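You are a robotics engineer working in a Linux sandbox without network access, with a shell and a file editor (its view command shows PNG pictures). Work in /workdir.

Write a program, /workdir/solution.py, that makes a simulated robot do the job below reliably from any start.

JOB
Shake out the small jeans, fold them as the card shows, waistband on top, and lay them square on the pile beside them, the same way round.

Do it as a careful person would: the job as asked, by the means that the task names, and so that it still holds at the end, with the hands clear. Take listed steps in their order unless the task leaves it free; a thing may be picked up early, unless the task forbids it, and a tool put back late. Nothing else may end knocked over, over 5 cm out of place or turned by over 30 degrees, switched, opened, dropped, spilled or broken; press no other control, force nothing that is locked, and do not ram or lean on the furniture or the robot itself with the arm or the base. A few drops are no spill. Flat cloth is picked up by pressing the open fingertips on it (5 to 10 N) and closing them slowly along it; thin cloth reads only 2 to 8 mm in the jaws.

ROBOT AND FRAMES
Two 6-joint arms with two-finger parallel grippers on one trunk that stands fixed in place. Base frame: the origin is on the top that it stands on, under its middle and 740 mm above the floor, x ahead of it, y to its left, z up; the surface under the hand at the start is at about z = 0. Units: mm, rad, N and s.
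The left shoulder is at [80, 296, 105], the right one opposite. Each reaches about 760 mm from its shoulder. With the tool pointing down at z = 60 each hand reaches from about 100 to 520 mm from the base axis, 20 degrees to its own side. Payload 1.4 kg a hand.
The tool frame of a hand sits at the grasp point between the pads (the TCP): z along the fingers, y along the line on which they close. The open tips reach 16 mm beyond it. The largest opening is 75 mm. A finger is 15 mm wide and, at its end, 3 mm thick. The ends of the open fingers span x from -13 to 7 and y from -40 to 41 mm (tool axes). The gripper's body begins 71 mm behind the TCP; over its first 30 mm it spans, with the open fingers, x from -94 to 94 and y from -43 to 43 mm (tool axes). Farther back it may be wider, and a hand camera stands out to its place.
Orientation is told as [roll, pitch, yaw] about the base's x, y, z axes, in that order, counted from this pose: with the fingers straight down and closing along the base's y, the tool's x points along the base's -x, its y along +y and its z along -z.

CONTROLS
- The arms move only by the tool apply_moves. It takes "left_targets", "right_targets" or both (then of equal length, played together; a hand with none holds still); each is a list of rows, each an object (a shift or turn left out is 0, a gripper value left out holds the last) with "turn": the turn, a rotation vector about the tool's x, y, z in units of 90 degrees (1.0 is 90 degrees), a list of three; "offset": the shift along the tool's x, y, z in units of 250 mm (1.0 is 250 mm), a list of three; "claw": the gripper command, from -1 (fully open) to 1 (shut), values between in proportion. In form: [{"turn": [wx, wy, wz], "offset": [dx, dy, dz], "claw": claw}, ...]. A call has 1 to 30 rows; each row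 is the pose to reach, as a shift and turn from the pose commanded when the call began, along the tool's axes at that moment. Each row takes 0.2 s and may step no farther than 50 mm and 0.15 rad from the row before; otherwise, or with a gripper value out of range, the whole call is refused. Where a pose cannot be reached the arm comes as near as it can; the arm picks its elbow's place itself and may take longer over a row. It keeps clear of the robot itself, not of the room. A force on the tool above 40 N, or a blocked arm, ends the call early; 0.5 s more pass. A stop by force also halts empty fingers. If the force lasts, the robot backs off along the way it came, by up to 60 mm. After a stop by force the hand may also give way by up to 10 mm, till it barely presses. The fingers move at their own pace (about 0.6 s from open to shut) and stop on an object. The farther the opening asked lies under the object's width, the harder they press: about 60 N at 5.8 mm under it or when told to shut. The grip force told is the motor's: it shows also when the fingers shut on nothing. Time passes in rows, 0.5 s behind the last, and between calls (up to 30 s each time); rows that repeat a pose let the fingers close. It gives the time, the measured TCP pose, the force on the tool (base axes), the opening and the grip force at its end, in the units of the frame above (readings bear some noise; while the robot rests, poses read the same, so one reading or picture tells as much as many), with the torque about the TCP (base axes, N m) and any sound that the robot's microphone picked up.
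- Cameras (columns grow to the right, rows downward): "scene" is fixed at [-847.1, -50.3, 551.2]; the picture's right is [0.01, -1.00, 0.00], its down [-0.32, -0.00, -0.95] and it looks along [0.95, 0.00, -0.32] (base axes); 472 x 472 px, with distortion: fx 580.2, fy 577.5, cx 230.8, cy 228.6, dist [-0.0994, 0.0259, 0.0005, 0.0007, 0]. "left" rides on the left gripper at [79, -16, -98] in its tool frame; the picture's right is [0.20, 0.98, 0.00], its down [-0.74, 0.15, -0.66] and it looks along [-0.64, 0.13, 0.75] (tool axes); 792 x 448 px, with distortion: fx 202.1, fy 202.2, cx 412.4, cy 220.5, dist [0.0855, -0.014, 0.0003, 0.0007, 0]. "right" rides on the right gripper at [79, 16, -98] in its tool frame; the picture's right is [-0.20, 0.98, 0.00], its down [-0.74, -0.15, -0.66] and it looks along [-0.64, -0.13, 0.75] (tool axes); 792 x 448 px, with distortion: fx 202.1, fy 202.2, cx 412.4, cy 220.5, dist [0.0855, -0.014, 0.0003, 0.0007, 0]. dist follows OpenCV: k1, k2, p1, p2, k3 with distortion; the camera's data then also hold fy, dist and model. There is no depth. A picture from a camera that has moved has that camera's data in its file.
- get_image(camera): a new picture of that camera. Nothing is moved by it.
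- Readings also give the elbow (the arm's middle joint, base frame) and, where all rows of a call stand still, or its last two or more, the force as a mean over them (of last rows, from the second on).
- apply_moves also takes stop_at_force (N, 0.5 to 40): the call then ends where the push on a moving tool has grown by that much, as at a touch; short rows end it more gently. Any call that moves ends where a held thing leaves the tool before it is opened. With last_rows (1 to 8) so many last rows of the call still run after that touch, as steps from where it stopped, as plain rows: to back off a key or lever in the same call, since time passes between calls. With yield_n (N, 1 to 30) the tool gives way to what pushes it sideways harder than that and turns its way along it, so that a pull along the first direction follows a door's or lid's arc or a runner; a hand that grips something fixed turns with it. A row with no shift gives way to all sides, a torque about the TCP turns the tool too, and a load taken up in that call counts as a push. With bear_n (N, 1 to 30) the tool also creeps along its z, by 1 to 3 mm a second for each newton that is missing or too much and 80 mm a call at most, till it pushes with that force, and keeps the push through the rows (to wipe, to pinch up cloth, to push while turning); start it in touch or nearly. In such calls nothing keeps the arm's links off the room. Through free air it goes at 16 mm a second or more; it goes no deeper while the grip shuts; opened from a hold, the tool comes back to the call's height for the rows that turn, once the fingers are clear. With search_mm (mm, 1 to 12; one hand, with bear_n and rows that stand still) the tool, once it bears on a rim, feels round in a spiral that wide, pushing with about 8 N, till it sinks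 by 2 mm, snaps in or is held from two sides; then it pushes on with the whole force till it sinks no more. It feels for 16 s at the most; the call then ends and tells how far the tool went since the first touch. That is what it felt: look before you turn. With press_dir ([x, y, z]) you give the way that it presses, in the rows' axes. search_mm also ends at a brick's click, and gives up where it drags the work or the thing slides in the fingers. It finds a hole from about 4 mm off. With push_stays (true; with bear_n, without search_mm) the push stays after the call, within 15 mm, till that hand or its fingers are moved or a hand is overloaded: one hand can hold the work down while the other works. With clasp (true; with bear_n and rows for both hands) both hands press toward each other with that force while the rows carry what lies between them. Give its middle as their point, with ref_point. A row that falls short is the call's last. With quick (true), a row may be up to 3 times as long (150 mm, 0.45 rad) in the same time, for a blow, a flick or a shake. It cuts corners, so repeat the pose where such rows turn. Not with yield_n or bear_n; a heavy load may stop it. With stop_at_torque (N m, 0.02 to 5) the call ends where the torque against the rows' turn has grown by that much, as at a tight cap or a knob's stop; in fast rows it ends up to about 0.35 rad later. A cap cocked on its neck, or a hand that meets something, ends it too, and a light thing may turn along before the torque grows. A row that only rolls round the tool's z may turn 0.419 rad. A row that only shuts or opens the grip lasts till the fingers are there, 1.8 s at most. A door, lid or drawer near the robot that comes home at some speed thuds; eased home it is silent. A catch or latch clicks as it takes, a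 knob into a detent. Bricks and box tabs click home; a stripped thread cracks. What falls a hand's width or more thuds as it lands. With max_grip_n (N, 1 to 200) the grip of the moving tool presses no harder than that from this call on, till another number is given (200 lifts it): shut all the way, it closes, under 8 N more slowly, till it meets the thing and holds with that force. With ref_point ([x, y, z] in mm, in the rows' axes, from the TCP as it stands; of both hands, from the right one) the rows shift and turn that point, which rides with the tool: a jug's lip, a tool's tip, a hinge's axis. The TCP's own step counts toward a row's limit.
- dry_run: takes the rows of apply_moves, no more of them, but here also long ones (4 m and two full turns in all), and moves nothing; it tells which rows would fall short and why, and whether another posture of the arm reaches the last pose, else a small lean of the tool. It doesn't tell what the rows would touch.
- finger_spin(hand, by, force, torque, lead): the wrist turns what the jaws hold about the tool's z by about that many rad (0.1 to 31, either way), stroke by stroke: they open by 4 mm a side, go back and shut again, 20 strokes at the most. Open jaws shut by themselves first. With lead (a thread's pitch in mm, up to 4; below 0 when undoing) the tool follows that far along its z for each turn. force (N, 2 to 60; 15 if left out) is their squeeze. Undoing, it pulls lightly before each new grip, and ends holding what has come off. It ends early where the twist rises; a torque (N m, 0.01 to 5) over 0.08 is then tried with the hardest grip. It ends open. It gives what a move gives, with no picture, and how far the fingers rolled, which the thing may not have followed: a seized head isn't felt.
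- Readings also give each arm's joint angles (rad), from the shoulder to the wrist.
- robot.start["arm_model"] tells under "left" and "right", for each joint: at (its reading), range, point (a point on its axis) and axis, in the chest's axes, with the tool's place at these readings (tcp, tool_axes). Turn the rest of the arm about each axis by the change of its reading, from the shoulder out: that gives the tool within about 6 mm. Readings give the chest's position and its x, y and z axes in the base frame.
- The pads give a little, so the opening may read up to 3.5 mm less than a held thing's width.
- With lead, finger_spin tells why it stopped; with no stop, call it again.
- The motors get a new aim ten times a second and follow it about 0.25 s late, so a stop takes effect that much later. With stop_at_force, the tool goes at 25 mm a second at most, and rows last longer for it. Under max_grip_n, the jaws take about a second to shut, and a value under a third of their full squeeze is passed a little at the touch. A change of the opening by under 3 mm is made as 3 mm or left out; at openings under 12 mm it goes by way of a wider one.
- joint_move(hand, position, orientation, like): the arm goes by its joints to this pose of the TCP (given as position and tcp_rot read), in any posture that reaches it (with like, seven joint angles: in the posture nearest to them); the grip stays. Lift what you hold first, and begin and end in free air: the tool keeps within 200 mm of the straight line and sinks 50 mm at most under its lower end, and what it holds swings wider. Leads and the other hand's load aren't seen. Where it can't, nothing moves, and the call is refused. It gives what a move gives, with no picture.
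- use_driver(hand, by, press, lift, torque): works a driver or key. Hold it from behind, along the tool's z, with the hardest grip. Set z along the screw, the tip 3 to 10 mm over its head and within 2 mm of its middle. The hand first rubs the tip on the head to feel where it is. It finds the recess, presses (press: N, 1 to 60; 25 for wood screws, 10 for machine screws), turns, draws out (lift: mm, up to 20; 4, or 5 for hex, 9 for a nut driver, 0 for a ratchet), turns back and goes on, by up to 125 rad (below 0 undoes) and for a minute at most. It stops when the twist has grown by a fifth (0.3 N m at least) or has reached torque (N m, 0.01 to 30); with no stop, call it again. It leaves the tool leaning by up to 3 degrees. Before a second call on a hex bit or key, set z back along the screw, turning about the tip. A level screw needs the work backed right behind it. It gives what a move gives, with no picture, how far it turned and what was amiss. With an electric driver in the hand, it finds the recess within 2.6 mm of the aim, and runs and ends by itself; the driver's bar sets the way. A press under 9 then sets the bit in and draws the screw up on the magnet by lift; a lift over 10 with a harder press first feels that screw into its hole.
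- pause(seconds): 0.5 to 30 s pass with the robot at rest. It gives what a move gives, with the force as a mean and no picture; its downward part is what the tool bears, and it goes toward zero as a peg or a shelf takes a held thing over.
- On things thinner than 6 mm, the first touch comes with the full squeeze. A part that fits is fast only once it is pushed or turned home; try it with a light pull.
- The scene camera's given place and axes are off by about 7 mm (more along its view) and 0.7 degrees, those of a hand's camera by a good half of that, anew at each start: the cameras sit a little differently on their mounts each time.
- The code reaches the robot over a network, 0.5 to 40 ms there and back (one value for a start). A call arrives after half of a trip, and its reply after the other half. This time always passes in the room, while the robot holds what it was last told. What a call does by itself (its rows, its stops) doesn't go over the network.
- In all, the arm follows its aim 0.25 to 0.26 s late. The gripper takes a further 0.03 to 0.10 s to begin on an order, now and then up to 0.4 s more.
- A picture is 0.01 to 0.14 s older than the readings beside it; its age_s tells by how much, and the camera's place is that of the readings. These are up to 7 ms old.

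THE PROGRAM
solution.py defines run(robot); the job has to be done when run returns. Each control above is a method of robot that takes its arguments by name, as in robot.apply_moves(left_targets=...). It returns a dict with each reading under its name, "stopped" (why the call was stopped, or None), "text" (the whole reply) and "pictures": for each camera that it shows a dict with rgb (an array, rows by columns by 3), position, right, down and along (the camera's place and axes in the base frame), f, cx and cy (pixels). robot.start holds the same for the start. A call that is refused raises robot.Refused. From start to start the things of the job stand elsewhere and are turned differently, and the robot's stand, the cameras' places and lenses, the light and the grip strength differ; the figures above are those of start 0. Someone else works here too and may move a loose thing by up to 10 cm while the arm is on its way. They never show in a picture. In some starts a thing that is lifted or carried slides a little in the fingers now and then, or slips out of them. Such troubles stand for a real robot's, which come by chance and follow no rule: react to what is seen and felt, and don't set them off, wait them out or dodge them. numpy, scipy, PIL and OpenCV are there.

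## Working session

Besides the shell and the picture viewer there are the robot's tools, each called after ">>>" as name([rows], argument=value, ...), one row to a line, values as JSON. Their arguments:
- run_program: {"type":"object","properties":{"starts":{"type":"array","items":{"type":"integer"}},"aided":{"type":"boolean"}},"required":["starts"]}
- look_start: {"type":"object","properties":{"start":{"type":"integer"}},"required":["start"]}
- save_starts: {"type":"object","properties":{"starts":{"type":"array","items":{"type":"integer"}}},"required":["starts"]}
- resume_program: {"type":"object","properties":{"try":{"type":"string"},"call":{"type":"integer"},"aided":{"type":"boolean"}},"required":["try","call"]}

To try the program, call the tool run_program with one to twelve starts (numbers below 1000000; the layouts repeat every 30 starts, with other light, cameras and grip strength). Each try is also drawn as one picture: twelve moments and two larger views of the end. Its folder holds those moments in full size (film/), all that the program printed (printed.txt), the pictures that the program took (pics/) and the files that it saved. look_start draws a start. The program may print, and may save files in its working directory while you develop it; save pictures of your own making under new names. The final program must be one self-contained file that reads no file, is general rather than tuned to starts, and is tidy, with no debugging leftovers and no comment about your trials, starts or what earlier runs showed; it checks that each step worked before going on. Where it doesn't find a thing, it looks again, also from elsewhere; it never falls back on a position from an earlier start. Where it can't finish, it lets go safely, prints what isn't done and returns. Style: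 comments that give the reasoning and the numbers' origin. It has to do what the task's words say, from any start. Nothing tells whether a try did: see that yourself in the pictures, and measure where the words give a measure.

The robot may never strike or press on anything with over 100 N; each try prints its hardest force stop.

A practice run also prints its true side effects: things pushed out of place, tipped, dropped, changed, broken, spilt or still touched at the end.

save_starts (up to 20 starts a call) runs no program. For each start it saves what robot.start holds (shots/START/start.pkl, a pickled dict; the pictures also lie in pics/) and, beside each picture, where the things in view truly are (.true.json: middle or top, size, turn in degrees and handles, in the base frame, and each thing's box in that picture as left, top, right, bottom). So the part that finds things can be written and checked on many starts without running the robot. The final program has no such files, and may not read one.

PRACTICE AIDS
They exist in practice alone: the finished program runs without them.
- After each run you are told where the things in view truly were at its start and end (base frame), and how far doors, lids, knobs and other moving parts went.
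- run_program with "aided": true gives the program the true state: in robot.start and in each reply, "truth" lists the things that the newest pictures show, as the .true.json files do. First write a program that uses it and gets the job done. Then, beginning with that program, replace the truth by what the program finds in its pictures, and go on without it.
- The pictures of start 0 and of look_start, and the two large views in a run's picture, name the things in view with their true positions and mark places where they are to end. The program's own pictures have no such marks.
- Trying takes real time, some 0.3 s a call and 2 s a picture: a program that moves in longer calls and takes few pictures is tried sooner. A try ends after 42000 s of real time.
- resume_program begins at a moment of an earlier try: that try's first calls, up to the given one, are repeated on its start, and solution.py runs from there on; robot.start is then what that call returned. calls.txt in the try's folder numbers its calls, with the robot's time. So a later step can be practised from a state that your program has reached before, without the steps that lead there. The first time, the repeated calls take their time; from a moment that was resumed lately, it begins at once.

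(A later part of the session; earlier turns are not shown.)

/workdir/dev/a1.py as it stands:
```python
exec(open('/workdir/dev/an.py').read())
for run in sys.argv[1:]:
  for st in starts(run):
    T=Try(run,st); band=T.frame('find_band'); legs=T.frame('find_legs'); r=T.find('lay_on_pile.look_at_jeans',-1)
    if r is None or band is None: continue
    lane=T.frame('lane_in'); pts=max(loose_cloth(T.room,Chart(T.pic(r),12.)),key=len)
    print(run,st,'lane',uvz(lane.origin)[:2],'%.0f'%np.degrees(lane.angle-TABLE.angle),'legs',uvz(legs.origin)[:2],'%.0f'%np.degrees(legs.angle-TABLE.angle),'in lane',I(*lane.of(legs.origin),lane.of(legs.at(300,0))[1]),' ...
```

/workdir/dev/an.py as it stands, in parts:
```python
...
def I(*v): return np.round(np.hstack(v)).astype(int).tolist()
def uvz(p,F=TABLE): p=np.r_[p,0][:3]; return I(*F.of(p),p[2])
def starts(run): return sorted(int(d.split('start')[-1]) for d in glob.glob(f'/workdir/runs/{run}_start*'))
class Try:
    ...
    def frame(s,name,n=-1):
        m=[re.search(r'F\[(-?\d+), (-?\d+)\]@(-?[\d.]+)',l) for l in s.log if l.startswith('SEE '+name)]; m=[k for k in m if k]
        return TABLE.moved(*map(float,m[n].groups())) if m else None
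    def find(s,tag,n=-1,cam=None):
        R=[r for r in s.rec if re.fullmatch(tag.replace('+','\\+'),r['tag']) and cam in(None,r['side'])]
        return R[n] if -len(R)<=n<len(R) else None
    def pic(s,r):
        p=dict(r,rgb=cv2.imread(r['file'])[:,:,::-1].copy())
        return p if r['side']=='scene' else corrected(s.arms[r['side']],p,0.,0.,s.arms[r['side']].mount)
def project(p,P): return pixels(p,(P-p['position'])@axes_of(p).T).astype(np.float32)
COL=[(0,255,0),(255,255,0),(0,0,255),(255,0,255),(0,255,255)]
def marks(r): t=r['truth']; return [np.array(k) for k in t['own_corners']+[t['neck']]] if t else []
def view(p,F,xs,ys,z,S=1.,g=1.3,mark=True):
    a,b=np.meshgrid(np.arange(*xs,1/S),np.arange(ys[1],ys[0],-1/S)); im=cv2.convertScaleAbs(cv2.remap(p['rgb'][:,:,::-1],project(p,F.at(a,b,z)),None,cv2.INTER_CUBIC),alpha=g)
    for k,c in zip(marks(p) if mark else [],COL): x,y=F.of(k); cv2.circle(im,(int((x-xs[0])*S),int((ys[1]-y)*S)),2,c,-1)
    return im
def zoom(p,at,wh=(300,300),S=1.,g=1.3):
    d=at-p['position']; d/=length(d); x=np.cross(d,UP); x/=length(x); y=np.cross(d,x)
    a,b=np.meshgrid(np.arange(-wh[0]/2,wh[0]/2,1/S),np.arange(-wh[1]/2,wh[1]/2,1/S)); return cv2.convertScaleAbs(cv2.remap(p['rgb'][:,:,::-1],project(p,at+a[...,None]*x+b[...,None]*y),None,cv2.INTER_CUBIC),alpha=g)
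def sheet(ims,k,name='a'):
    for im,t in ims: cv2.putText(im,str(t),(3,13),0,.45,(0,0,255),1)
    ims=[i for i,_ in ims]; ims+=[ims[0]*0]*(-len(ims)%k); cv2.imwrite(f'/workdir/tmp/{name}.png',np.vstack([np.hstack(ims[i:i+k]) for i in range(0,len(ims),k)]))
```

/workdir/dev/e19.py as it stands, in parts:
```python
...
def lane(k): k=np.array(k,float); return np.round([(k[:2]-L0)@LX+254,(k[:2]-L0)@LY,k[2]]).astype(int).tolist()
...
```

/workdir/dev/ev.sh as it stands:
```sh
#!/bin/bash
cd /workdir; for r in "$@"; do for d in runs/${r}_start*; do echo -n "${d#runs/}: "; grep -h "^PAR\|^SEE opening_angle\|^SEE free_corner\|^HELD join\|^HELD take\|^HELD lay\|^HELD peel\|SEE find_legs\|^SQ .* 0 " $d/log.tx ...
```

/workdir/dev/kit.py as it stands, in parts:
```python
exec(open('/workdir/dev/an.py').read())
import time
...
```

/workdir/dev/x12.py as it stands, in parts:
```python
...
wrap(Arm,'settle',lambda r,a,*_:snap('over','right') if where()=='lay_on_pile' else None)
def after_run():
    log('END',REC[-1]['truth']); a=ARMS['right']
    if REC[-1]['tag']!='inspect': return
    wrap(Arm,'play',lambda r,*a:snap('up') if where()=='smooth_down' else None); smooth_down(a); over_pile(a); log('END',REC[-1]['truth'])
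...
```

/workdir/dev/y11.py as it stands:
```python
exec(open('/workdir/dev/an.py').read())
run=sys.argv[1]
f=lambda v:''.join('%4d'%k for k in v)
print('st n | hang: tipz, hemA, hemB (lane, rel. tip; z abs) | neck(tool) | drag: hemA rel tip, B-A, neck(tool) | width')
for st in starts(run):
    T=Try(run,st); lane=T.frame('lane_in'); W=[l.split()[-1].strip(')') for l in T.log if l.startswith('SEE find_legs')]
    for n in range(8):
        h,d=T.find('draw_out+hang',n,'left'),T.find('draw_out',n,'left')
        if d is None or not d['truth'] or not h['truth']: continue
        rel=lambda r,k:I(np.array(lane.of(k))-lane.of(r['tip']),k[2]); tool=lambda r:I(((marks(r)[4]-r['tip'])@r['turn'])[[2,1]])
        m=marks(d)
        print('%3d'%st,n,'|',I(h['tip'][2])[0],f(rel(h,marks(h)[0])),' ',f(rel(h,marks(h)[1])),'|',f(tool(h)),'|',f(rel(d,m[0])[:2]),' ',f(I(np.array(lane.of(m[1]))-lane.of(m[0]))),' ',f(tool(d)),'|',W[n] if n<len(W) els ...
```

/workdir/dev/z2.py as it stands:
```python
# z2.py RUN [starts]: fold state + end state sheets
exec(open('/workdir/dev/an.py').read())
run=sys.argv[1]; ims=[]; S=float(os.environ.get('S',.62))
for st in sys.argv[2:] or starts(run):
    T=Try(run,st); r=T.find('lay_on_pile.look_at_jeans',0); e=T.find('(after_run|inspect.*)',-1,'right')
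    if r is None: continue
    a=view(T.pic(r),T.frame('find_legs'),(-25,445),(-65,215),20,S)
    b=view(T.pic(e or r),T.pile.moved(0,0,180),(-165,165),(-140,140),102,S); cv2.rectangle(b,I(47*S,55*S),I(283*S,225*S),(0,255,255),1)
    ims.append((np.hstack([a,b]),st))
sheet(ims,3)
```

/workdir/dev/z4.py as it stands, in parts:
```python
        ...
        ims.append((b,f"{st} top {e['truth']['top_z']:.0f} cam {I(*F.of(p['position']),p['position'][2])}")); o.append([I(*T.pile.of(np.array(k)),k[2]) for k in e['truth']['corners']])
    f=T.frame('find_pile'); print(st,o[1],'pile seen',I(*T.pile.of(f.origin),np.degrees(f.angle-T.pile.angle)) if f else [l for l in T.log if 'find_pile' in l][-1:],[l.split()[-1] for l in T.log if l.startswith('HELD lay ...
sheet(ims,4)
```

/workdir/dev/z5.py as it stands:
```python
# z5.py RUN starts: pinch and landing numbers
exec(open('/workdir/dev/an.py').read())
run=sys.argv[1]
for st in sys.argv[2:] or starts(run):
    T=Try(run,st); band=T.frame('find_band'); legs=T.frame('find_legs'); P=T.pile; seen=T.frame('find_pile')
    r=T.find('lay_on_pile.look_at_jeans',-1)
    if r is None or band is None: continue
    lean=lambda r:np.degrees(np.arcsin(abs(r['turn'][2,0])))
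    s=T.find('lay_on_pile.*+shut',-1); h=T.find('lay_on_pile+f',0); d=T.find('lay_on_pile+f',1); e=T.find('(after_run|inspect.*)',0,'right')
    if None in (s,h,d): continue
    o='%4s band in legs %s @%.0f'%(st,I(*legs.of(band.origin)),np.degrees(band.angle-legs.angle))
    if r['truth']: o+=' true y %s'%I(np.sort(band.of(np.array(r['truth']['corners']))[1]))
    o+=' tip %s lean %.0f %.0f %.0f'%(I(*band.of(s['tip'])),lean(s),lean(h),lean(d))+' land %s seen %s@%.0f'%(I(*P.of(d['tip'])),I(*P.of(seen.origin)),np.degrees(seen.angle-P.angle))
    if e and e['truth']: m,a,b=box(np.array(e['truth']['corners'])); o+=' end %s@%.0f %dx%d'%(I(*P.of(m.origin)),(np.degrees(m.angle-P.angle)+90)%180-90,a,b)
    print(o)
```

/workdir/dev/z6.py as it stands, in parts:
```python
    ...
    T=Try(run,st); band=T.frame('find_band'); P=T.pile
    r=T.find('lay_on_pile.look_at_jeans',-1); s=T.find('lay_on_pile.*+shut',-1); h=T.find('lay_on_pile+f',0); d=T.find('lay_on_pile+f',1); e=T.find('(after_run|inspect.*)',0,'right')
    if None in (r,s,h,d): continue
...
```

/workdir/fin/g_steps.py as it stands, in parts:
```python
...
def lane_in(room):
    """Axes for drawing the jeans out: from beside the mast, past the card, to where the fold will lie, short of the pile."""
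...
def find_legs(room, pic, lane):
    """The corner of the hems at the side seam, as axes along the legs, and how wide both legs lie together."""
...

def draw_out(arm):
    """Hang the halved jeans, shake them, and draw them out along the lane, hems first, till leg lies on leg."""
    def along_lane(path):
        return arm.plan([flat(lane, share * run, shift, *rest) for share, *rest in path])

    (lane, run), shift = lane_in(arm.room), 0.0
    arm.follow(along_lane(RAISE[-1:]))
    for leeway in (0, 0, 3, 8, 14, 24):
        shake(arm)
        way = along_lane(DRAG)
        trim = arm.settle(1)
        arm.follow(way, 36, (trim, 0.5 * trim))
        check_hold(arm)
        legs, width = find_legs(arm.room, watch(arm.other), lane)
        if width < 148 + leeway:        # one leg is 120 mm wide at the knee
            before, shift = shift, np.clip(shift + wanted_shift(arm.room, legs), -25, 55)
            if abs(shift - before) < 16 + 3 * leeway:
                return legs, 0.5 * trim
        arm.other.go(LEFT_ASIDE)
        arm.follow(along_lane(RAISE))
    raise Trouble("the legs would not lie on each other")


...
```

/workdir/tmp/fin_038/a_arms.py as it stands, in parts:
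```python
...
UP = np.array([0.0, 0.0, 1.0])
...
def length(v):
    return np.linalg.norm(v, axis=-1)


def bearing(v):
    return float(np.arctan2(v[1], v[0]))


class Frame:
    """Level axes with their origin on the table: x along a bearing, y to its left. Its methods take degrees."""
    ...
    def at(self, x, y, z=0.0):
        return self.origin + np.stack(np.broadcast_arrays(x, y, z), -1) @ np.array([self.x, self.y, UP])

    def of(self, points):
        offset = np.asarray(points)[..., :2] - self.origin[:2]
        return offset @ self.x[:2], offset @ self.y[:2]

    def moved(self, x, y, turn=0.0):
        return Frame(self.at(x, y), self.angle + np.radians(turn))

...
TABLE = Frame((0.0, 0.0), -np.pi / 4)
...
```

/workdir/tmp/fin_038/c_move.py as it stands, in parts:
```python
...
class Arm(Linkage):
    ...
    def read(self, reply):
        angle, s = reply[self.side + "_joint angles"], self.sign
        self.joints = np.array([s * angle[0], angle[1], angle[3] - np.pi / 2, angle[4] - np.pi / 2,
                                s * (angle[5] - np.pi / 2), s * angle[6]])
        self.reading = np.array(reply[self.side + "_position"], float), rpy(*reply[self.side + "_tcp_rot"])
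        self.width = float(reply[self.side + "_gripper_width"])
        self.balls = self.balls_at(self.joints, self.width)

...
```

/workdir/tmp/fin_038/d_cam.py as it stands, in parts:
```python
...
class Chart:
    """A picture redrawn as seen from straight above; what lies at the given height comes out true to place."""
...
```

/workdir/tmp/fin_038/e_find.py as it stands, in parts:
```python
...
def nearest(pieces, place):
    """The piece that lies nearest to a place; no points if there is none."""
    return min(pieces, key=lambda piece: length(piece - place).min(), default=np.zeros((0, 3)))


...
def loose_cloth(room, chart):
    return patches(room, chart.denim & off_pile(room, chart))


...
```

```bash
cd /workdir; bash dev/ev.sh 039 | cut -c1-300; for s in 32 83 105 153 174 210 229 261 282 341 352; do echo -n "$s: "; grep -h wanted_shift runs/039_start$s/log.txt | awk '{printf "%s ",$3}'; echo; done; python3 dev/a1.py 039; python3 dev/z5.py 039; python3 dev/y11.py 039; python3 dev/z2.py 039
```

```text
039_start105: p 6.1 T 3.8 a 84.9  [475, 44] J 7.0 L 5.8 R 4.5 legs (F[81, 107]@-23 148) legs (None inf) legs (None inf) legs (None inf) legs (None inf) legs (None inf) 
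039_start153: p 7.2 T 3.8 a 87.1  [473, 43] J 6.8 L 5.8 R 4.6 legs (F[93, 34]@-13 120) legs (F[116, 85]@-14 120) P 11.2 
039_start174: p 6.2 T 4.2 a 106  [459, 45] J 6.7 L 5.6 R 4.5 legs (F[96, 36]@-12 125) legs (F[83, 81]@-10 119) P 10.9 
039_start200: p 9.0 
039_start210: p 4.9 T 2.9 a 100  [451, 31] J 7.3 L 5.7 R 4.9 legs (F[79, 26]@-9 127) legs (F[80, 88]@-10 121) P 10.6 
039_start229: p 7.3 T 4.0 a 82.9  [479, 37] J 6.5 L 6.1 R 4.4 legs (F[82, 60]@-7 126) legs (F[102, 82]@-8 127) P 11.5 
039_start261: p 6.8 T 2.8 a 88.5  [499, 30] J 5.2 L 5.5 R 4.8 legs (F[120, 34]@-13 134) legs (F[117, 51]@-10 134) P 8.8 P 9.8 
039_start282: p 4.8 T 3.0 a 101  [500, 37] J 5.5 L 5.5 R 4.6 legs (F[101, 77]@-8 117) P 11.0 
039_start32: p 6.4 T 4.2 a 99.2  [441, 32] J 7.0 L 5.8 R 4.5 legs (F[89, 87]@-8 119) P 10.9 
039_start341: p 6.0 T 3.0 a 90.3  [465, 26] J 7.8 L 6.2 R 6.8 legs (F[85, 44]@-14 116) legs (F[95, 96]@-14 116) P 11.6 
039_start352: p 4.8 T 2.8 a 79.3  [478, 39] J 7.2 L 6.4 R 5.2 legs (F[100, 60]@-13 121) legs (F[87, 86]@-12 120) P 10.8 
039_start83: p 5.5 T 3.7 a 88.9  [478, 40] J 6.4 L 5.7 R 6.4 legs (F[76, 39]@-16 137) legs (F[89, 58]@-14 139) P 11.0 
32: 5.08 
83: 29.5 2.57 
105: 24.4 
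153: 45.7 -3.9 
174: 48.6 6.33 
210: 60 12.5 
229: 17.3 -0.75 
261: 32.6 15 
282: 2.25 
341: 52.3 -1.48 
352: 27.2 10.7 
039 32 lane [26, 150] 0 legs [89, 87] -8 in lane [63, -63, -105] band [289, 136] -11 x [301] card gap 36 pile gap 73
039 83 lane [26, 140] -6 legs [89, 58] -14 in lane [71, -75, -117] band [295, 86] -13 x [269] card gap -20 pile gap 65
039 153 lane [26, 141] -6 legs [116, 85] -14 in lane [95, -46, -88] band [308, 116] -16 x [300] card gap -0 pile gap 41
039 174 lane [26, 146] -6 legs [83, 81] -10 in lane [63, -59, -80] band [271, 126] -16 x [281] card gap 16 pile gap 87
039 210 lane [4, 150] -5 legs [80, 88] -10 in lane [81, -55, -81] band [273, 134] -14 x [288] card gap 20 pile gap 41
039 229 lane [26, 150] -2 legs [102, 82] -8 in lane [78, -65, -97] band [289, 136] -12 x [301] card gap 4 pile gap 73
039 261 lane [26, 138] -6 legs [117, 51] -10 in lane [100, -77, -98] band [324, 92] -11 x [294] card gap 27 pile gap 35
039 282 lane [26, 150] 0 legs [101, 77] -8 in lane [75, -73, -115] band [296, 135] -13 x [305] card gap 69 pile gap 105
039 341 lane [26, 143] -6 legs [95, 96] -14 in lane [74, -40, -81] band [305, 126] -16 x [305] card gap 7 pile gap 60
039 352 lane [26, 150] -5 legs [87, 86] -12 in lane [66, -58, -95] band [287, 128] -16 x [293] card gap 12 pile gap 73
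  32 band in legs [191, 76] @357 true y [-89, -66, 35, 83] tip [15, 2] lean 39 45 27 land [104, -2] seen [-3, -2]@0 end [5, -4]@-4 233x173
  83 band in legs [193, 77] @361 true y [-64, -60, 66, 80] tip [14, -1] lean 31 42 26 land [101, -3] seen [1, -3]@0 end [3, -15]@-7 225x167
 153 band in legs [179, 77] @358 true y [-84, -79, 25, 79] tip [15, 3] lean 39 47 27 land [103, -2] seen [-4, -1]@0 end [2, 1]@-7 239x163
 174 band in legs [177, 77] @354 true y [-80, -79, 26, 70] tip [14, 5] lean 40 46 29 land [102, -2] seen [-2, -1]@0 end [0, 6]@-5 242x149
 210 band in legs [182, 79] @356 true y [-79, -76, 30, 74] tip [14, -2] lean 38 43 28 land [98, -3] seen [-2, 0]@0 end [-9, 3]@-4 233x150
 229 band in legs [178, 79] @356 true y [-81, -81, 23, 88] tip [12, -2] lean 38 46 26 land [102, 0] seen [-4, 0]@0 end [-1, -5]@0 241x166
 261 band in legs [197, 76] @359 true y [-74, -50, 51, 76] tip [20, 0] lean 39 48 28 land [91, 0] seen [-5, -2]@0 end [-7, -11]@5 229x148
 282 band in legs [185, 85] @355 true y [-89, -77, 14, 71] tip [16, 2] lean 39 50 28 land [100, -4] seen [-6, -2]@0 end [-8, -3]@-2 232x149
 341 band in legs [197, 80] @358 true y [-77, -76, 27, 75] tip [14, 2] lean 39 47 28 land [96, 1] seen [-2, -1]@0 end [3, 4]@6 240x160
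 352 band in legs [187, 83] @356 true y [-81, -78, 23, 67] tip [15, 5] lean 40 45 28 land [101, -3] seen [0, -2]@0 end [-5, 5]@-4 241x145
st n | hang: tipz, hemA, hemB (lane, rel. tip; z abs) | neck(tool) | drag: hemA rel tip, B-A, neck(tool) | width
 32 0 | 641   10 -23  54     35 -39  59 |   17  81 | -431 -45     29 -22     31  66 | 119
 83 0 | 647    5 -66  62     67 -37  71 |   48  68 | -437 -80     32  22     67  26 | 137
 83 1 | 641   -4 -62  54     53 -36  59 |   51  67 | -431 -89     21  26     64  30 | 139
105 0 | 643   15   1  56     51 -15  83 |  -49 -33 | -436 -28     77  25    -38 -61 | 148
105 1 | 642   36 -11  57     71 -30  84 |  -48 -32 | -435 -27     77  23    -40 -59 | inf
105 2 | 642   33 -14  57     70 -33  84 |  -47 -31 | -435 -28     74  21    -39 -59 | inf
105 3 | 644   29 -11  60     66 -32  87 |  -47 -31 | -440 -25     75  26    -40 -57 | inf
105 4 | 641   33 -13  57     72 -32  83 |  -47 -30 | -434 -26     73  23    -40 -57 | inf
105 5 | 641   32  -7  58     71 -28  84 |  -46 -32 | -433 -28     72  21    -40 -57 | inf
153 0 | 641   19 -47  59     54 -36  76 |   17  83 | -424 -91    108  63     45  64 | 120
153 1 | 637   20 -55  55     55 -39  73 |   21  83 | -412 -93    110  64     41  66 | 120
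174 0 | 638   12 -40  52     44 -36  73 |   37  83 | -422 -93    103  41     45  61 | 125
174 1 | 641  -11 -38  53     33 -36  74 |   39  85 | -432 -93     99  49     44  63 | 119
210 0 | 637   15 -43  55     49 -34  69 |   45  67 | -393-101     98  17     63  34 | 127
210 1 | 635   -2 -38  51     41 -18  65 |   50  66 | -397-103     95  29     59  39 | 121
229 0 | 640    0 -17  53     31 -12  60 |   26  88 | -436 -78     31  10     42  63 | 126
229 1 | 639  -10 -22  52     17 -23  58 |   30  87 | -426 -78     19  12     41  67 | 127
261 0 | 642   22 -53  71     45 -39  81 |   12  88 | -399 -79     56  12     32  72 | 134
261 1 | 640    7 -68  67     33 -52  79 |   20  89 | -408 -95     64  24     29  73 | 134
282 0 | 640    9 -27  60     44 -48  74 |   29  75 | -436 -64     41  -7     40  58 | 117
341 0 | 642   22 -56  51     62 -47  59 |   52  37 | -435 -80     25  -9     69 -15 | 116
341 1 | 639   12 -55  47     42 -48  52 |   55  35 | -433 -82     21  -4     69 -15 | 116
352 0 | 638    2 -38  54     54 -17  66 |   39  71 | -422 -67     27  24     48  47 | 121
352 1 | 643   -2 -35  57     37 -19  64 |   40  71 | -437 -70     23  18     47  47 | 120
```

View /workdir/tmp/a.png

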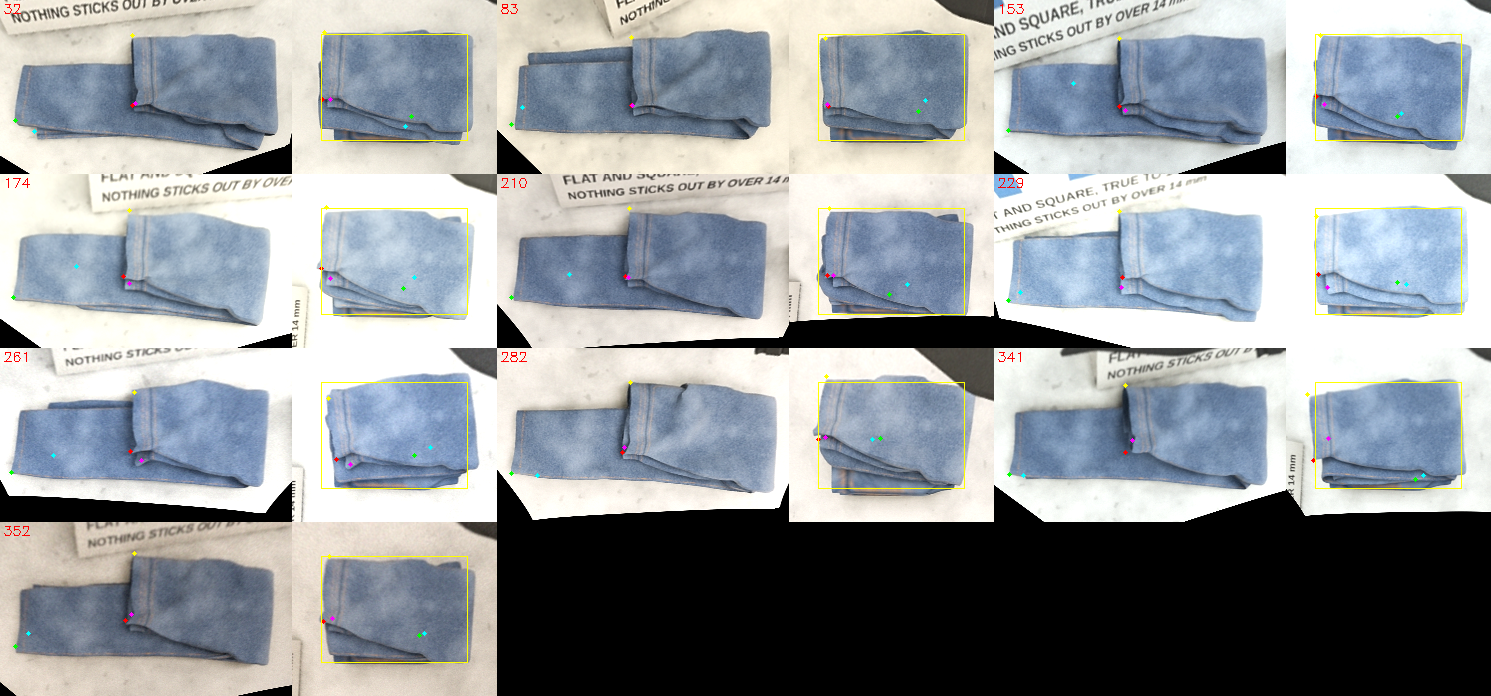

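```bash
cd /workdir; cp -r fin tmp/fin_039; grep -v "survey\|^CAL" runs/039_start200/log.txt | cut -c1-200 | head -32; echo; grep "draw_out\|give_up\|SEE" runs/039_start105/log.txt | cut -c1-220 | tail -9; python3 - <<'E'
exec(open('/workdir/dev/an.py').read())
ims=[]
T=Try('039',105)
for n in (0,1): r=T.find('draw_out',n,'left'); ims.append((view(T.pic(r),TABLE,(0,500),(-100,300),6,1.),'105 %d'%n))
T=Try('037',200); r=T.find('peel.pinch',0); ims.append((view(T.pic(r),TABLE,(130,630),(-150,250),8,1.),'037/200'))
T=Try('039',200)
for tag in ('peel.look_at_jeans','peel.pinch','peel.*+shut'): r=T.find(tag,0); im=view(T.pic(r),TABLE,(130,630),(-150,250),8,1.); u,v=TABLE.of(T.find('peel.*+shut',0)['tip']); cv2.circle(im,I(u-130,250-v),4,(0,0,255)); ims.append((im,tag))
sheet(ims,3)
E
```

```text
SEE find_card (F[447, 225]@5 230)
SEE pile_top 75
SEE find_pile (F[747, 5]@90 238 186 75)
  move peel.look_at_jeans r 6 t 41.1 cpu 0.8 wall 77 tip [507, -71, 206] err [0, 0, 2] F [0, 0, 1] w 14.3 
PIC 8 peel.look_at_jeans right tip [507, -71, 206] w 14.3 [[552, -168, 10], [456, 94, 5], [450, 83, 8], [332, 81, 2], [383, 151, 3]] top 74.0
SEE heap_axes F[379, 44]@140
SEE outermost [438, 165, 0]
  plan peel.pinch gap [49] tip [0, 0, 0, 0, 0, 0, 1, 0, 1] turn ['4/1/4', '0/0/0', '0/0/0', '0/0/0', '1/0/1', '30/21/36', '21/10/23', '3/10/10', '8/6/10']
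  move peel.pinch r 20 t 47.3 cpu 1.6 wall 88 tip [413, 113, 97] err [0, -1, 1] F [-1, 0, 0] w 14.3 
  move peel.pinch r 1 t 48.1 cpu 0.0 wall 89 tip [405, 123, 92] err [-1, 0, 1] F [-1, -1, 0] w 14.3 
PIC 9 peel.pinch right tip [405, 123, 92] w 14.3 [[552, -168, 10], [456, 94, 5], [450, 83, 8], [332, 81, 2], [383, 151, 3]] top 74.0
SEE changed 0.00214
  move peel.pinch r 3 t 49.4 cpu 0.1 wall 97 tip [406, 125, 34] err [0, 2, 6] F [1, 0, 1] w 75.0 
  move peel.touch_down r 2 t 50.3 cpu 0.0 wall 111 tip [406, 123, 27] err [-1, 1, 4] F [-1, 0, 0] w 75.0 
  move peel.touch_down r 3 t 51.4 cpu 0.0 wall 136 tip [405, 122, 5] err [-2, 1, 14] F [0, 1, 10] w 74.7 
  move peel.stroke r 11 t 54.2 cpu 0.0 wall 218 tip [410, 118, 5] err [3, -2, 16] F [0, -1, 9] w 9.0 
HELD peel.pinch 9.0
PIC 10 peel.pinch+shut right tip [410, 118, 5] w 9.0 [[552, -168, 9], [443, 105, 2], [439, 95, 3], [334, 81, 2], [392, 143, 3]] top 75.0
  move peel r 20 t 58.7 cpu 0.0 wall 356 tip [437, -188, 86] err [1, 1, 1] F [1, 0, -1] w 7.8 
PIC 11 peel+f left tip [437, -188, 86] w 7.8 [[552, -169, 9], [445, -197, 51], [440, -198, 44], [391, -100, 2], [445, -153, 55]] top 126.0
  move peel.let_go r 4 t 60.1 cpu 0.0 wall 389 tip [436, -190, 148] err [0, -1, -1] F [-1, 2, -2] w 50.2 
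PIC 12 peel+free left tip [436, -190, 148] w 50.2 [[552, -168, 11], [474, -208, 4], [467, -212, 7], [390, -103, 2], [474, -117, 7]] top 84.0
  move take_corner.look_for r 10 t 62.9 cpu 0.2 wall 442 tip [422, 212, 143] err [-1, -2, -2] F [-1, 0, -2] w 13.9 
PIC 13 take_corner.look_for right tip [422, 212, 143] w 13.9 [[552, -168, 11], [474, -208, 4], [467, -212, 7], [390, -103, 2], [474, -117, 7]] top 84.0
SEE find_corner None
  move take_corner.look_for r 3 t 64.3 cpu 0.3 wall 474 tip [393, 169, 247] err [0, 3, -2] F [-1, 1, -1] w 13.9 
PIC 14 take_corner.look_for right tip [393, 169, 247] w 13.9 [[552, -168, 11], [474, -208, 4], [467, -212, 7], [390, -103, 2], [474, -117, 7]] top 84.0
SEE find_corner None
  move take_corner.look_for r 4 t 66.1 cpu 0.3 wall 513 tip [406, 245, 300] err [-1, 1, -2] F [-1, -1, -2] w 13.9 
PIC 15 take_corner.look_for right tip [406, 245, 300] w 13.9 [[552, -168, 11], [474, -208, 4], [467, -212, 7], [390, -103, 2], [474, -117, 7]] top 84.0
SEE find_corner None
  move give_up l 1 t 67.1 cpu 0.1 wall 536 tip [85, 235, 347] err [-1, 1, 0] F [-1, 0, -1] w 44.6 

  move give_up r 5 t 261.0 cpu 0.0 wall 3891 tip [324, 43, 96] err [30, 54, -92] F [0, 0, 0] w 44.5  right hand out of reach, approached as far as the arm can: row 1 (row 1: the arm would meet the robot's body; short by 
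  move give_up r 4 t 261.8 cpu 0.0 wall 3897 tip [324, 43, 96] err [30, 54, -92] F [-1, 0, -2] w 44.5  right hand out of reach, approached as far as the arm can: row 1 (row 1: the arm would meet the robot's body; short b
  move give_up r 3 t 262.5 cpu 0.0 wall 3902 tip [324, 43, 96] err [30, 54, -92] F [-1, 0, -1] w 44.5  right hand out of reach, approached as far as the arm can: row 1 (row 1: the arm would meet the robot's body; short b
  move give_up r 2 t 263.2 cpu 0.0 wall 3909 tip [324, 43, 96] err [30, 54, -92] F [0, 1, -2] w 44.5  right hand out of reach, approached as far as the arm can: row 1 (row 1: the arm would meet the robot's body; short by
  move give_up r 19 t 264.4 cpu 0.2 wall 3920 tip [330, 43, 107] err [-100, 8, -183] F [0, 0, 0] w 14.4  right hand out of reach, approached as far as the arm can: row 2 (row 2: the arm would meet the robot's body; short
  move give_up r 19 t 265.1 cpu 0.0 wall 3927 tip [330, 43, 107] err [-113, 11, -190] F [0, 0, -1] w 14.4  right hand out of reach, approached as far as the arm can: row 1 (row 1: the arm would meet the robot's body; sho
  move give_up r 19 t 265.8 cpu 0.0 wall 3933 tip [330, 43, 107] err [-120, 13, -194] F [-1, 0, -2] w 14.4  right hand out of reach, approached as far as the arm can: row 1 (row 1: the arm would meet the robot's body; sh
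  move give_up r 19 t 270.1 cpu 0.0 wall 3959 tip [393, 73, 290] err [-64, 45, -15] F [0, 1, 0] w 14.4 
  move give_up r 1 t 270.9 cpu 0.0 wall 3959 tip [400, 72, 296] err [-65, 47, -13] F [0, 1, -2] w 14.4 
```

View /workdir/tmp/a.png

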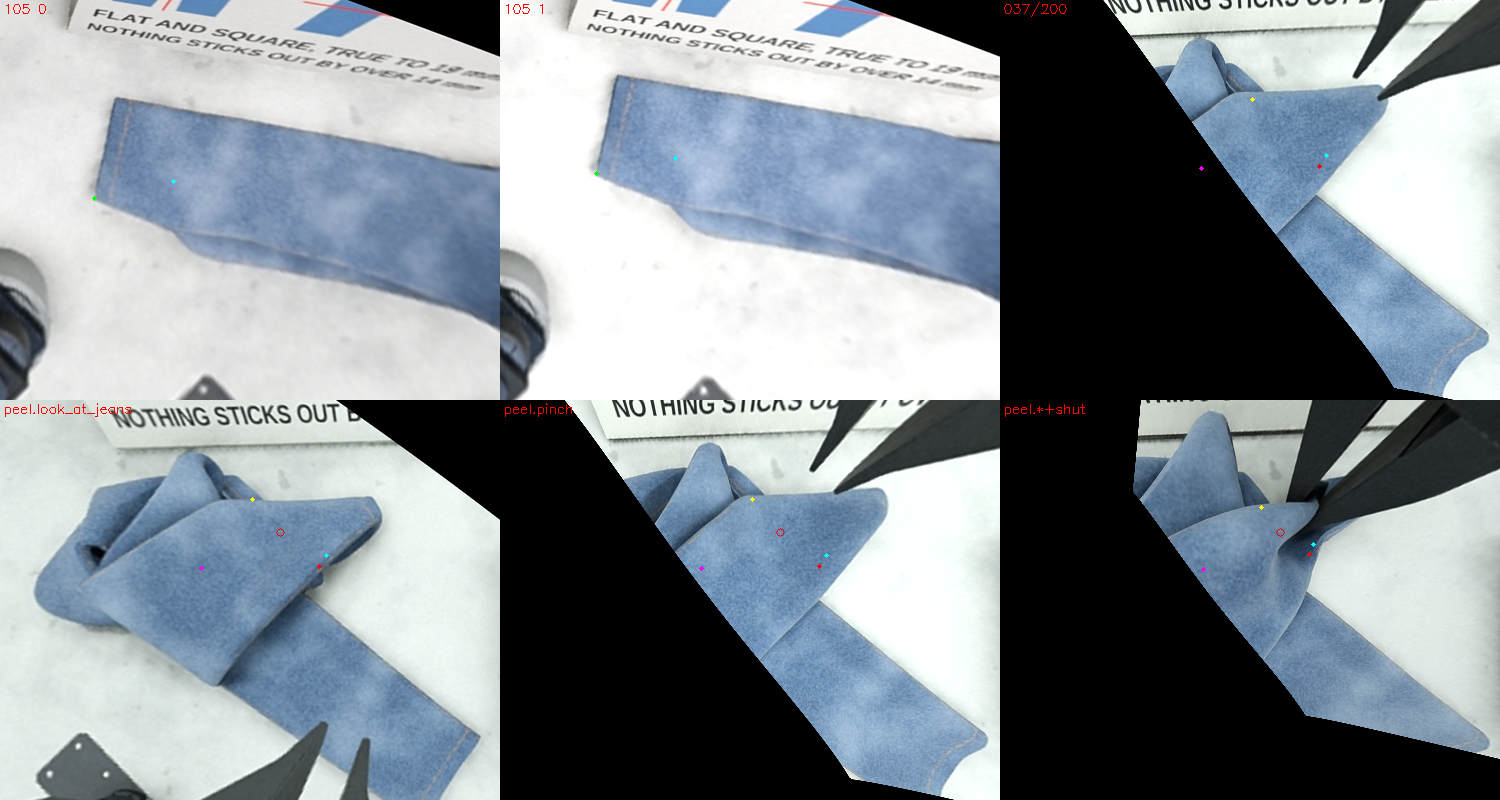

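```bash
cd /workdir; cat > dev/a5.py <<'E'
exec(open('/workdir/dev/an.py').read())
rows=[]
for run in sys.argv[1:]:
  for st in starts(run):
    T=Try(run,st); a=T.find('peel.pinch',0); s=T.find('peel.*+shut',0); f=T.find('peel+free',0)
    if None in (a,s,f) or not a['truth'] or not f['truth']: continue
    m=marks(a); F=Frame(m[2],bearing(m[4]-m[2])); ax=T.frame('heap_axes',0)
    tip=TABLE.at(*eval([l for l in T.log if l.startswith('SEE outermost')][0][14:]))
    rows.append([*F.of(s['tip'])[::-1],s['width'],int(run),st,*F.of(tip),(np.degrees(ax.angle-F.angle)+180)%360-180,*length(np.array(marks(f))-m)[2:]])
rows=np.array(sorted(rows)); print(len(rows),rows.mean(0),rows.std(0)); print(rows[:14]); print(rows[-22:])
print([r for r in rows if r[-2]>8 or r[-1]>30])
E
python3 dev/a5.py 030 031 033 034 035 036 037 038 039
```

```text
106 [-26.4  15.8   5.7  34.9 182.7  16.5 -79.7   3.6   6.2   1.9   4.1] [  5.2   6.7   1.1   2.9 102.6   8.8   5.3   0.7  28.3  18.6  27.2]
[[-34.3  11.6   7.4  35.  200.   12.9 -88.3   3.    3.3   0.    1. ]
 [-33.5  16.3   6.2  38.   27.   13.5 -86.2   2.2   3.    0.    1. ]
 [-33.4  11.7   6.5  31.  200.   12.9 -86.9   3.    3.3   0.    1. ]
 [-32.8  16.2   5.1  31.   27.   15.6 -85.6   3.2   3.    0.    0. ]
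 [-32.5  16.4   5.1  37.   27.   15.6 -85.6   3.2   3.    0.    1. ]
 [-31.8  22.7   6.1  39.  105.   18.6 -82.5   3.2   3.2   0.    1. ]
 [-31.6  20.4   6.1  36.  105.   18.6 -82.5   3.2   3.2   0.    1. ]
 [-30.7  18.2   7.   35.   27.   16.4 -83.5   3.2   3.    0.    1. ]
 [-30.7  11.8   8.4  34.  200.   14.3 -84.    3.    3.2   0.    1. ]
 [-30.4  11.9   6.   38.  261.   12.8 -83.9   3.8   3.2   0.    1. ]
 [-30.4  17.3   6.2  34.  153.   14.8 -83.9   2.7   3.    0.    1.4]
 [-30.4  15.6   6.6  37.  153.   14.3 -83.    2.7   3.    0.    1.4]
 [-30.3  17.8   6.2  30.   27.   16.4 -83.5   3.2   3.    0.    1. ]
 [-29.9   9.4   5.6  36.  200.   12.2 -83.3   5.    2.4   0.    1. ]]
[[-25.1  12.4   4.8  37.   32.   14.  -80.2   3.6   3.2   0.    1.4]
 [-24.9  13.1   4.9  30.  210.   15.  -79.9   4.2   4.5   0.    1.4]
 [-24.9  13.    4.9  30.  282.   14.1 -78.    3.4   5.7   0.    3.3]
 [-24.6  13.2   4.9  34.  210.   14.7 -77.7   4.2   3.3   0.    1.4]
 [-24.4  12.6   4.9  33.  210.   14.7 -77.7   4.2   3.3   0.    1.4]
 [-24.4  14.2   4.9  39.  210.   15.9 -79.3   4.2   3.3   0.    1.4]
 [-24.4  13.5   4.9  37.  210.   15.3 -78.5   4.2   3.3   0.    1.4]
 [-24.2  14.3   5.2  33.  352.   15.  -78.4   4.4   3.2   0.    1. ]
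 [-23.9  14.7   7.3  39.  229.   12.9 -77.4   3.2   3.7   1.    1.4]
 [-23.3  14.4   4.8  35.  352.   14.5 -76.3   4.4   3.2   0.    1. ]
 [-23.2  13.2   4.8  39.  352.   14.5 -76.3   4.4   3.    0.    1. ]
 [-22.5  16.    5.2  37.  352.   15.9 -76.4   4.4   3.2   0.    1. ]
 [-22.4  14.    4.8  34.  352.   15.3 -75.6   4.4   3.    0.    1. ]
 [-21.8  15.2   5.2  30.  352.   14.5 -76.3   4.4   4.6   0.    1.4]
 [-21.5  14.2   5.2  36.  352.   15.3 -75.6   4.4   3.2   0.    1.7]
 [-21.3  16.5   6.   31.  352.   16.1 -75.    4.4   3.2   0.    1. ]
 [-20.4  16.5   5.2  38.  352.   16.1 -75.    4.4   3.2   0.    1.7]
 [-20.3  32.    7.4  37.  200.   30.6 -74.8   5.   12.4   3.6  10.4]
 [-16.7  39.9   8.7  38.  200.   39.8 -69.9   5.   13.3   3.6  11.4]
 [ -5.2  42.6   6.8  30.  200.   61.  -57.2   5.    9.1   1.    4.1]
 [ -1.   50.2   8.7  33.  200.   66.7 -52.9   6.    6.4   1.    3.2]
 [  3.7  52.2   9.   39.  200.   66.  -49.4   5.  296.1 192.8 282.7]]
[array([  3.7,  52.2,   9. ,  39. , 200. ,  66. , -49.4,   5. , 296.1, 192.8, 282.7])]
```

```bash
cd /workdir; cat > dev/a2.py <<'E'
exec(open('/workdir/dev/an.py').read())
for st in starts(sys.argv[1]):
    T=Try(sys.argv[1],st); R=[r for r in T.rec if r['tag'].startswith(('inspect','smooth')) and r['truth']]
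    print(st,' | '.join('%d B%d n%d c%d'%(r['truth']['top_z'],marks(r)[2][2],marks(r)[4][2],r['truth']['centre'][2]) for r in R[:1]+R[2:]))
E
python3 dev/a2.py 039; cat > dev/a6.py <<'E'
exec(open('/workdir/dev/an.py').read())
def new(room, pic, lane):
    points = nearest(loose_cloth(room, Chart(pic, 6.0)), lane.at(200, -45))
    if not len(points): return None, np.inf
    legs, marks = lane, np.arange(70, 270, 10)
    for _ in range(2):
        legs = legs.moved(np.percentile(legs.of(points)[0], 0.2), 0)
        x, y = legs.of(points)
        slope, offset = np.polyfit(marks, [y[abs(x - mark) < 3].min(initial=y.max()) for mark in marks], 1)
        legs = legs.moved(0, offset, np.degrees(np.arctan(slope)))
    x, y = legs.of(points)
    return legs, np.ptp(np.percentile(y[x < 200], [0.3, 99.7]))
for run in sys.argv[1:]:
  for st in starts(run):
    T=Try(run,st); lane=lane_in(T.room)[0]
    for n in range(2):
        r=T.find('draw_out',n,'left')
        if r is None: continue
        p=T.pic(r); (a,w),(b,v)=find_legs(T.room,p,lane),new(T.room,p,lane)
        print(run,st,n,'w %.0f %.0f'%(w,v),a and I(*a.of(b.at(200,0)),np.degrees(b.angle-a.angle)),'hemA',I(*b.of(marks(r)[0])),'ang %.0f'%np.degrees(b.angle-lane.angle))
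E
python3 dev/a6.py 037 039
```

```text
32 125 B120 n87 c93 | 125 B123 n87 c92 | 125 B123 n87 c92 | 123 B122 n88 c92 | 122 B122 n88 c92 | 122 B122 n89 c91 | 123 B123 n88 c91 | 120 B113 n88 c91
83 127 B122 n103 c94 | 126 B124 n104 c94 | 126 B124 n105 c93 | 124 B121 n108 c93 | 124 B121 n108 c93 | 124 B121 n108 c93 | 124 B121 n106 c93 | 122 B112 n106 c93
105 
153 123 B119 n82 c93 | 124 B121 n83 c93 | 124 B121 n83 c92 | 124 B120 n83 c92 | 124 B120 n83 c92 | 125 B121 n84 c92 | 125 B121 n84 c92 | 119 B115 n84 c91
174 127 B120 n83 c94 | 129 B122 n84 c94 | 129 B122 n84 c94 | 129 B122 n85 c93 | 129 B122 n85 c93 | 130 B123 n84 c92 | 130 B123 n83 c92 | 124 B117 n83 c92
200 
210 128 B125 n88 c94 | 128 B127 n89 c94 | 128 B127 n89 c94 | 128 B125 n93 c93 | 128 B125 n93 c93 | 128 B125 n91 c93 | 128 B126 n90 c93 | 125 B119 n90 c92
229 124 B121 n82 c92 | 125 B122 n82 c92 | 125 B122 n83 c92 | 124 B122 n82 c92 | 124 B121 n83 c92 | 124 B122 n83 c92 | 123 B122 n82 c91 | 118 B114 n82 c91
261 132 B119 n90 c96 | 131 B119 n91 c95 | 131 B120 n91 c95 | 131 B119 n92 c95 | 130 B119 n93 c94 | 130 B120 n92 c94 | 130 B120 n86 c94 | 128 B109 n87 c93
282 137 B131 n89 c98 | 139 B133 n89 c97 | 139 B134 n89 c97 | 139 B134 n90 c97 | 139 B134 n90 c96 | 140 B136 n89 c96 | 139 B134 n89 c95 | 132 B127 n89 c95
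341 130 B130 n85 c94 | 132 B132 n85 c94 | 133 B133 n86 c93 | 132 B132 n87 c93 | 132 B132 n87 c93 | 133 B133 n87 c93 | 131 B131 n87 c92 | 118 B113 n86 c92
352 126 B120 n90 c94 | 127 B122 n91 c94 | 127 B122 n92 c93 | 126 B121 n92 c93 | 126 B121 n92 c93 | 126 B121 n93 c93 | 125 B120 n93 c92 | 117 B109 n93 c92
037 27 0 w 137 138 [200, -1, -1] hemA [2, 2] ang -2
037 32 0 w 138 138 [201, 1, 0] hemA [-1, 27] ang -9
037 83 0 w 133 133 [201, 0, 0] hemA [-1, 14] ang -6
037 105 0 w 116 116 [200, 1, 0] hemA [0, 9] ang -4
037 134 0 w 115 114 [201, 1, 1] hemA [3, 6] ang -5
037 153 0 w 123 125 [199, -1, -1] hemA [5, 8] ang -2
037 200 0 w 144 145 [203, 5, 3] hemA [-1, 11] ang -6
037 210 0 w 209 211 [165, 2, 0] hemA [17, 98] ang -5
037 210 1 w 184 184 [199, 2, 0] hemA [2, 83] ang -4
037 261 0 w 134 137 [199, -2, -2] hemA [6, 1] ang -2
037 282 0 w 142 140 [202, 2, 1] hemA [3, 21] ang -7
037 305 0 w 119 122 [203, 5, 4] hemA [-4, 2] ang -8
037 352 0 w 118 119 [199, -1, -1] hemA [4, 16] ang -5
039 32 0 w 119 124 [198, -2, -2] hemA [1, 14] ang -11
039 83 0 w 137 137 [201, 1, 0] hemA [-1, 13] ang -10
039 83 1 w 139 139 [201, 1, 0] hemA [0, 12] ang -8
039 105 0 w 147 140 [214, 9, 8] hemA [1, 20] ang -9
039 105 1 w inf 140 None hemA [1, 22] ang -8
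039 153 0 w 120 119 [202, 2, 1] hemA [1, 8] ang -6
039 153 1 w 120 117 [202, 3, 2] hemA [1, 7] ang -6
039 174 0 w 125 125 [201, 1, 0] hemA [3, 12] ang -5
039 174 1 w 119 118 [201, 1, 1] hemA [2, 11] ang -3
039 210 0 w 126 125 [202, 2, 2] hemA [0, 27] ang -3
039 210 1 w 121 120 [202, 2, 1] hemA [-1, 19] ang -4
039 229 0 w 126 126 [200, 0, 0] hemA [1, 10] ang -5
039 229 1 w 127 127 [200, 0, 0] hemA [1, 8] ang -5
039 261 0 w 134 135 [201, 0, -1] hemA [-1, 16] ang -7
039 261 1 w 134 135 [201, 0, 0] hemA [-1, 13] ang -4
039 282 0 w 117 116 [201, 1, 1] hemA [-1, 11] ang -8
039 341 0 w 116 117 [200, 0, -1] hemA [2, 9] ang -9
039 341 1 w 116 116 [200, 0, 0] hemA [1, 8] ang -8
039 352 0 w 121 121 [201, 1, 0] hemA [2, 15] ang -7
039 352 1 w 120 120 [201, 1, 1] hemA [1, 15] ang -5
```

```bash
cd /workdir; cat > dev/a7.py <<'E'
exec(open('/workdir/dev/an.py').read())
ims=[]
for st in sys.argv[2:]:
    T=Try(sys.argv[1],st); P=T.pile
    r=T.find('lay_on_pile+f',0); ims.append((zoom(T.pic(r),r['tip']-130*UP,(380,380),1),st+' hang'))
    print(st,'hang tip',uvz(r['tip'],P),'centre',uvz(r['truth']['centre'],P),[uvz(k,P) for k in marks(r)])
    r=T.find('lay_on_pile+over',0); ims.append((cv2.resize(cv2.imread(r['file'])[::-1,::-1][:,150:598],(380,380)),'R'))
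    r=T.find('smooth_down+up',-1); ims.append((zoom(T.pic(r),P.at(0,0,80),(380,380),1),'L end'))
    r=T.find('after_run',-1,'right'); b=view(T.pic(r),P.moved(0,0,180),(-152,152),(-152,152),97,1.25)
    for k in r['truth']['corners']: x,y=P.of(np.array(k)); cv2.circle(b,I((152-x)*1.25,(152+y)*1.25),3,(0,0,0),-1)
    cv2.rectangle(b,I(37*1.25,72*1.25),I(267*1.25,232*1.25),(0,255,255),1); ims.append((b,'end'))
    print('  end centre',uvz(r['truth']['centre'],P),[uvz(k,P) for k in r['truth']['corners']],'cam',uvz(T.pic(r)['position'],P))
sheet(ims,4)
E
python3 dev/a7.py 039 282 261 352
```

```text
282 hang tip [-101, 9, 305] centre [-103, 8, 205] [[-33, 29, 144], [-52, 43, 170], [-95, 33, 328], [-98, 25, 310], [-94, -73, 308]]
  end centre [11, -16, 95] [[-110, 75, 92], [-131, -73, 95], [106, -93, 97], [109, 38, 92]] cam [10, 114, 435]
261 hang tip [-113, 10, 309] centre [-117, 1, 213] [[-60, 36, 142], [-97, 23, 140], [-116, 51, 316], [-120, 57, 290], [-83, -40, 315]]
  end centre [-4, -9, 93] [[95, 76, 92], [-130, 52, 94], [-116, -96, 89], [110, -63, 92]] cam [-1, 57, 449]
352 hang tip [-104, 10, 306] centre [-110, 18, 206] [[-52, 40, 137], [-70, 36, 147], [-100, 42, 329], [-105, 36, 306], [-91, -58, 310]]
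  end centre [1, 4, 92] [[-123, 86, 86], [-132, -55, 91], [103, -86, 85], [107, 71, 92]] cam [-5, 60, 457]
```

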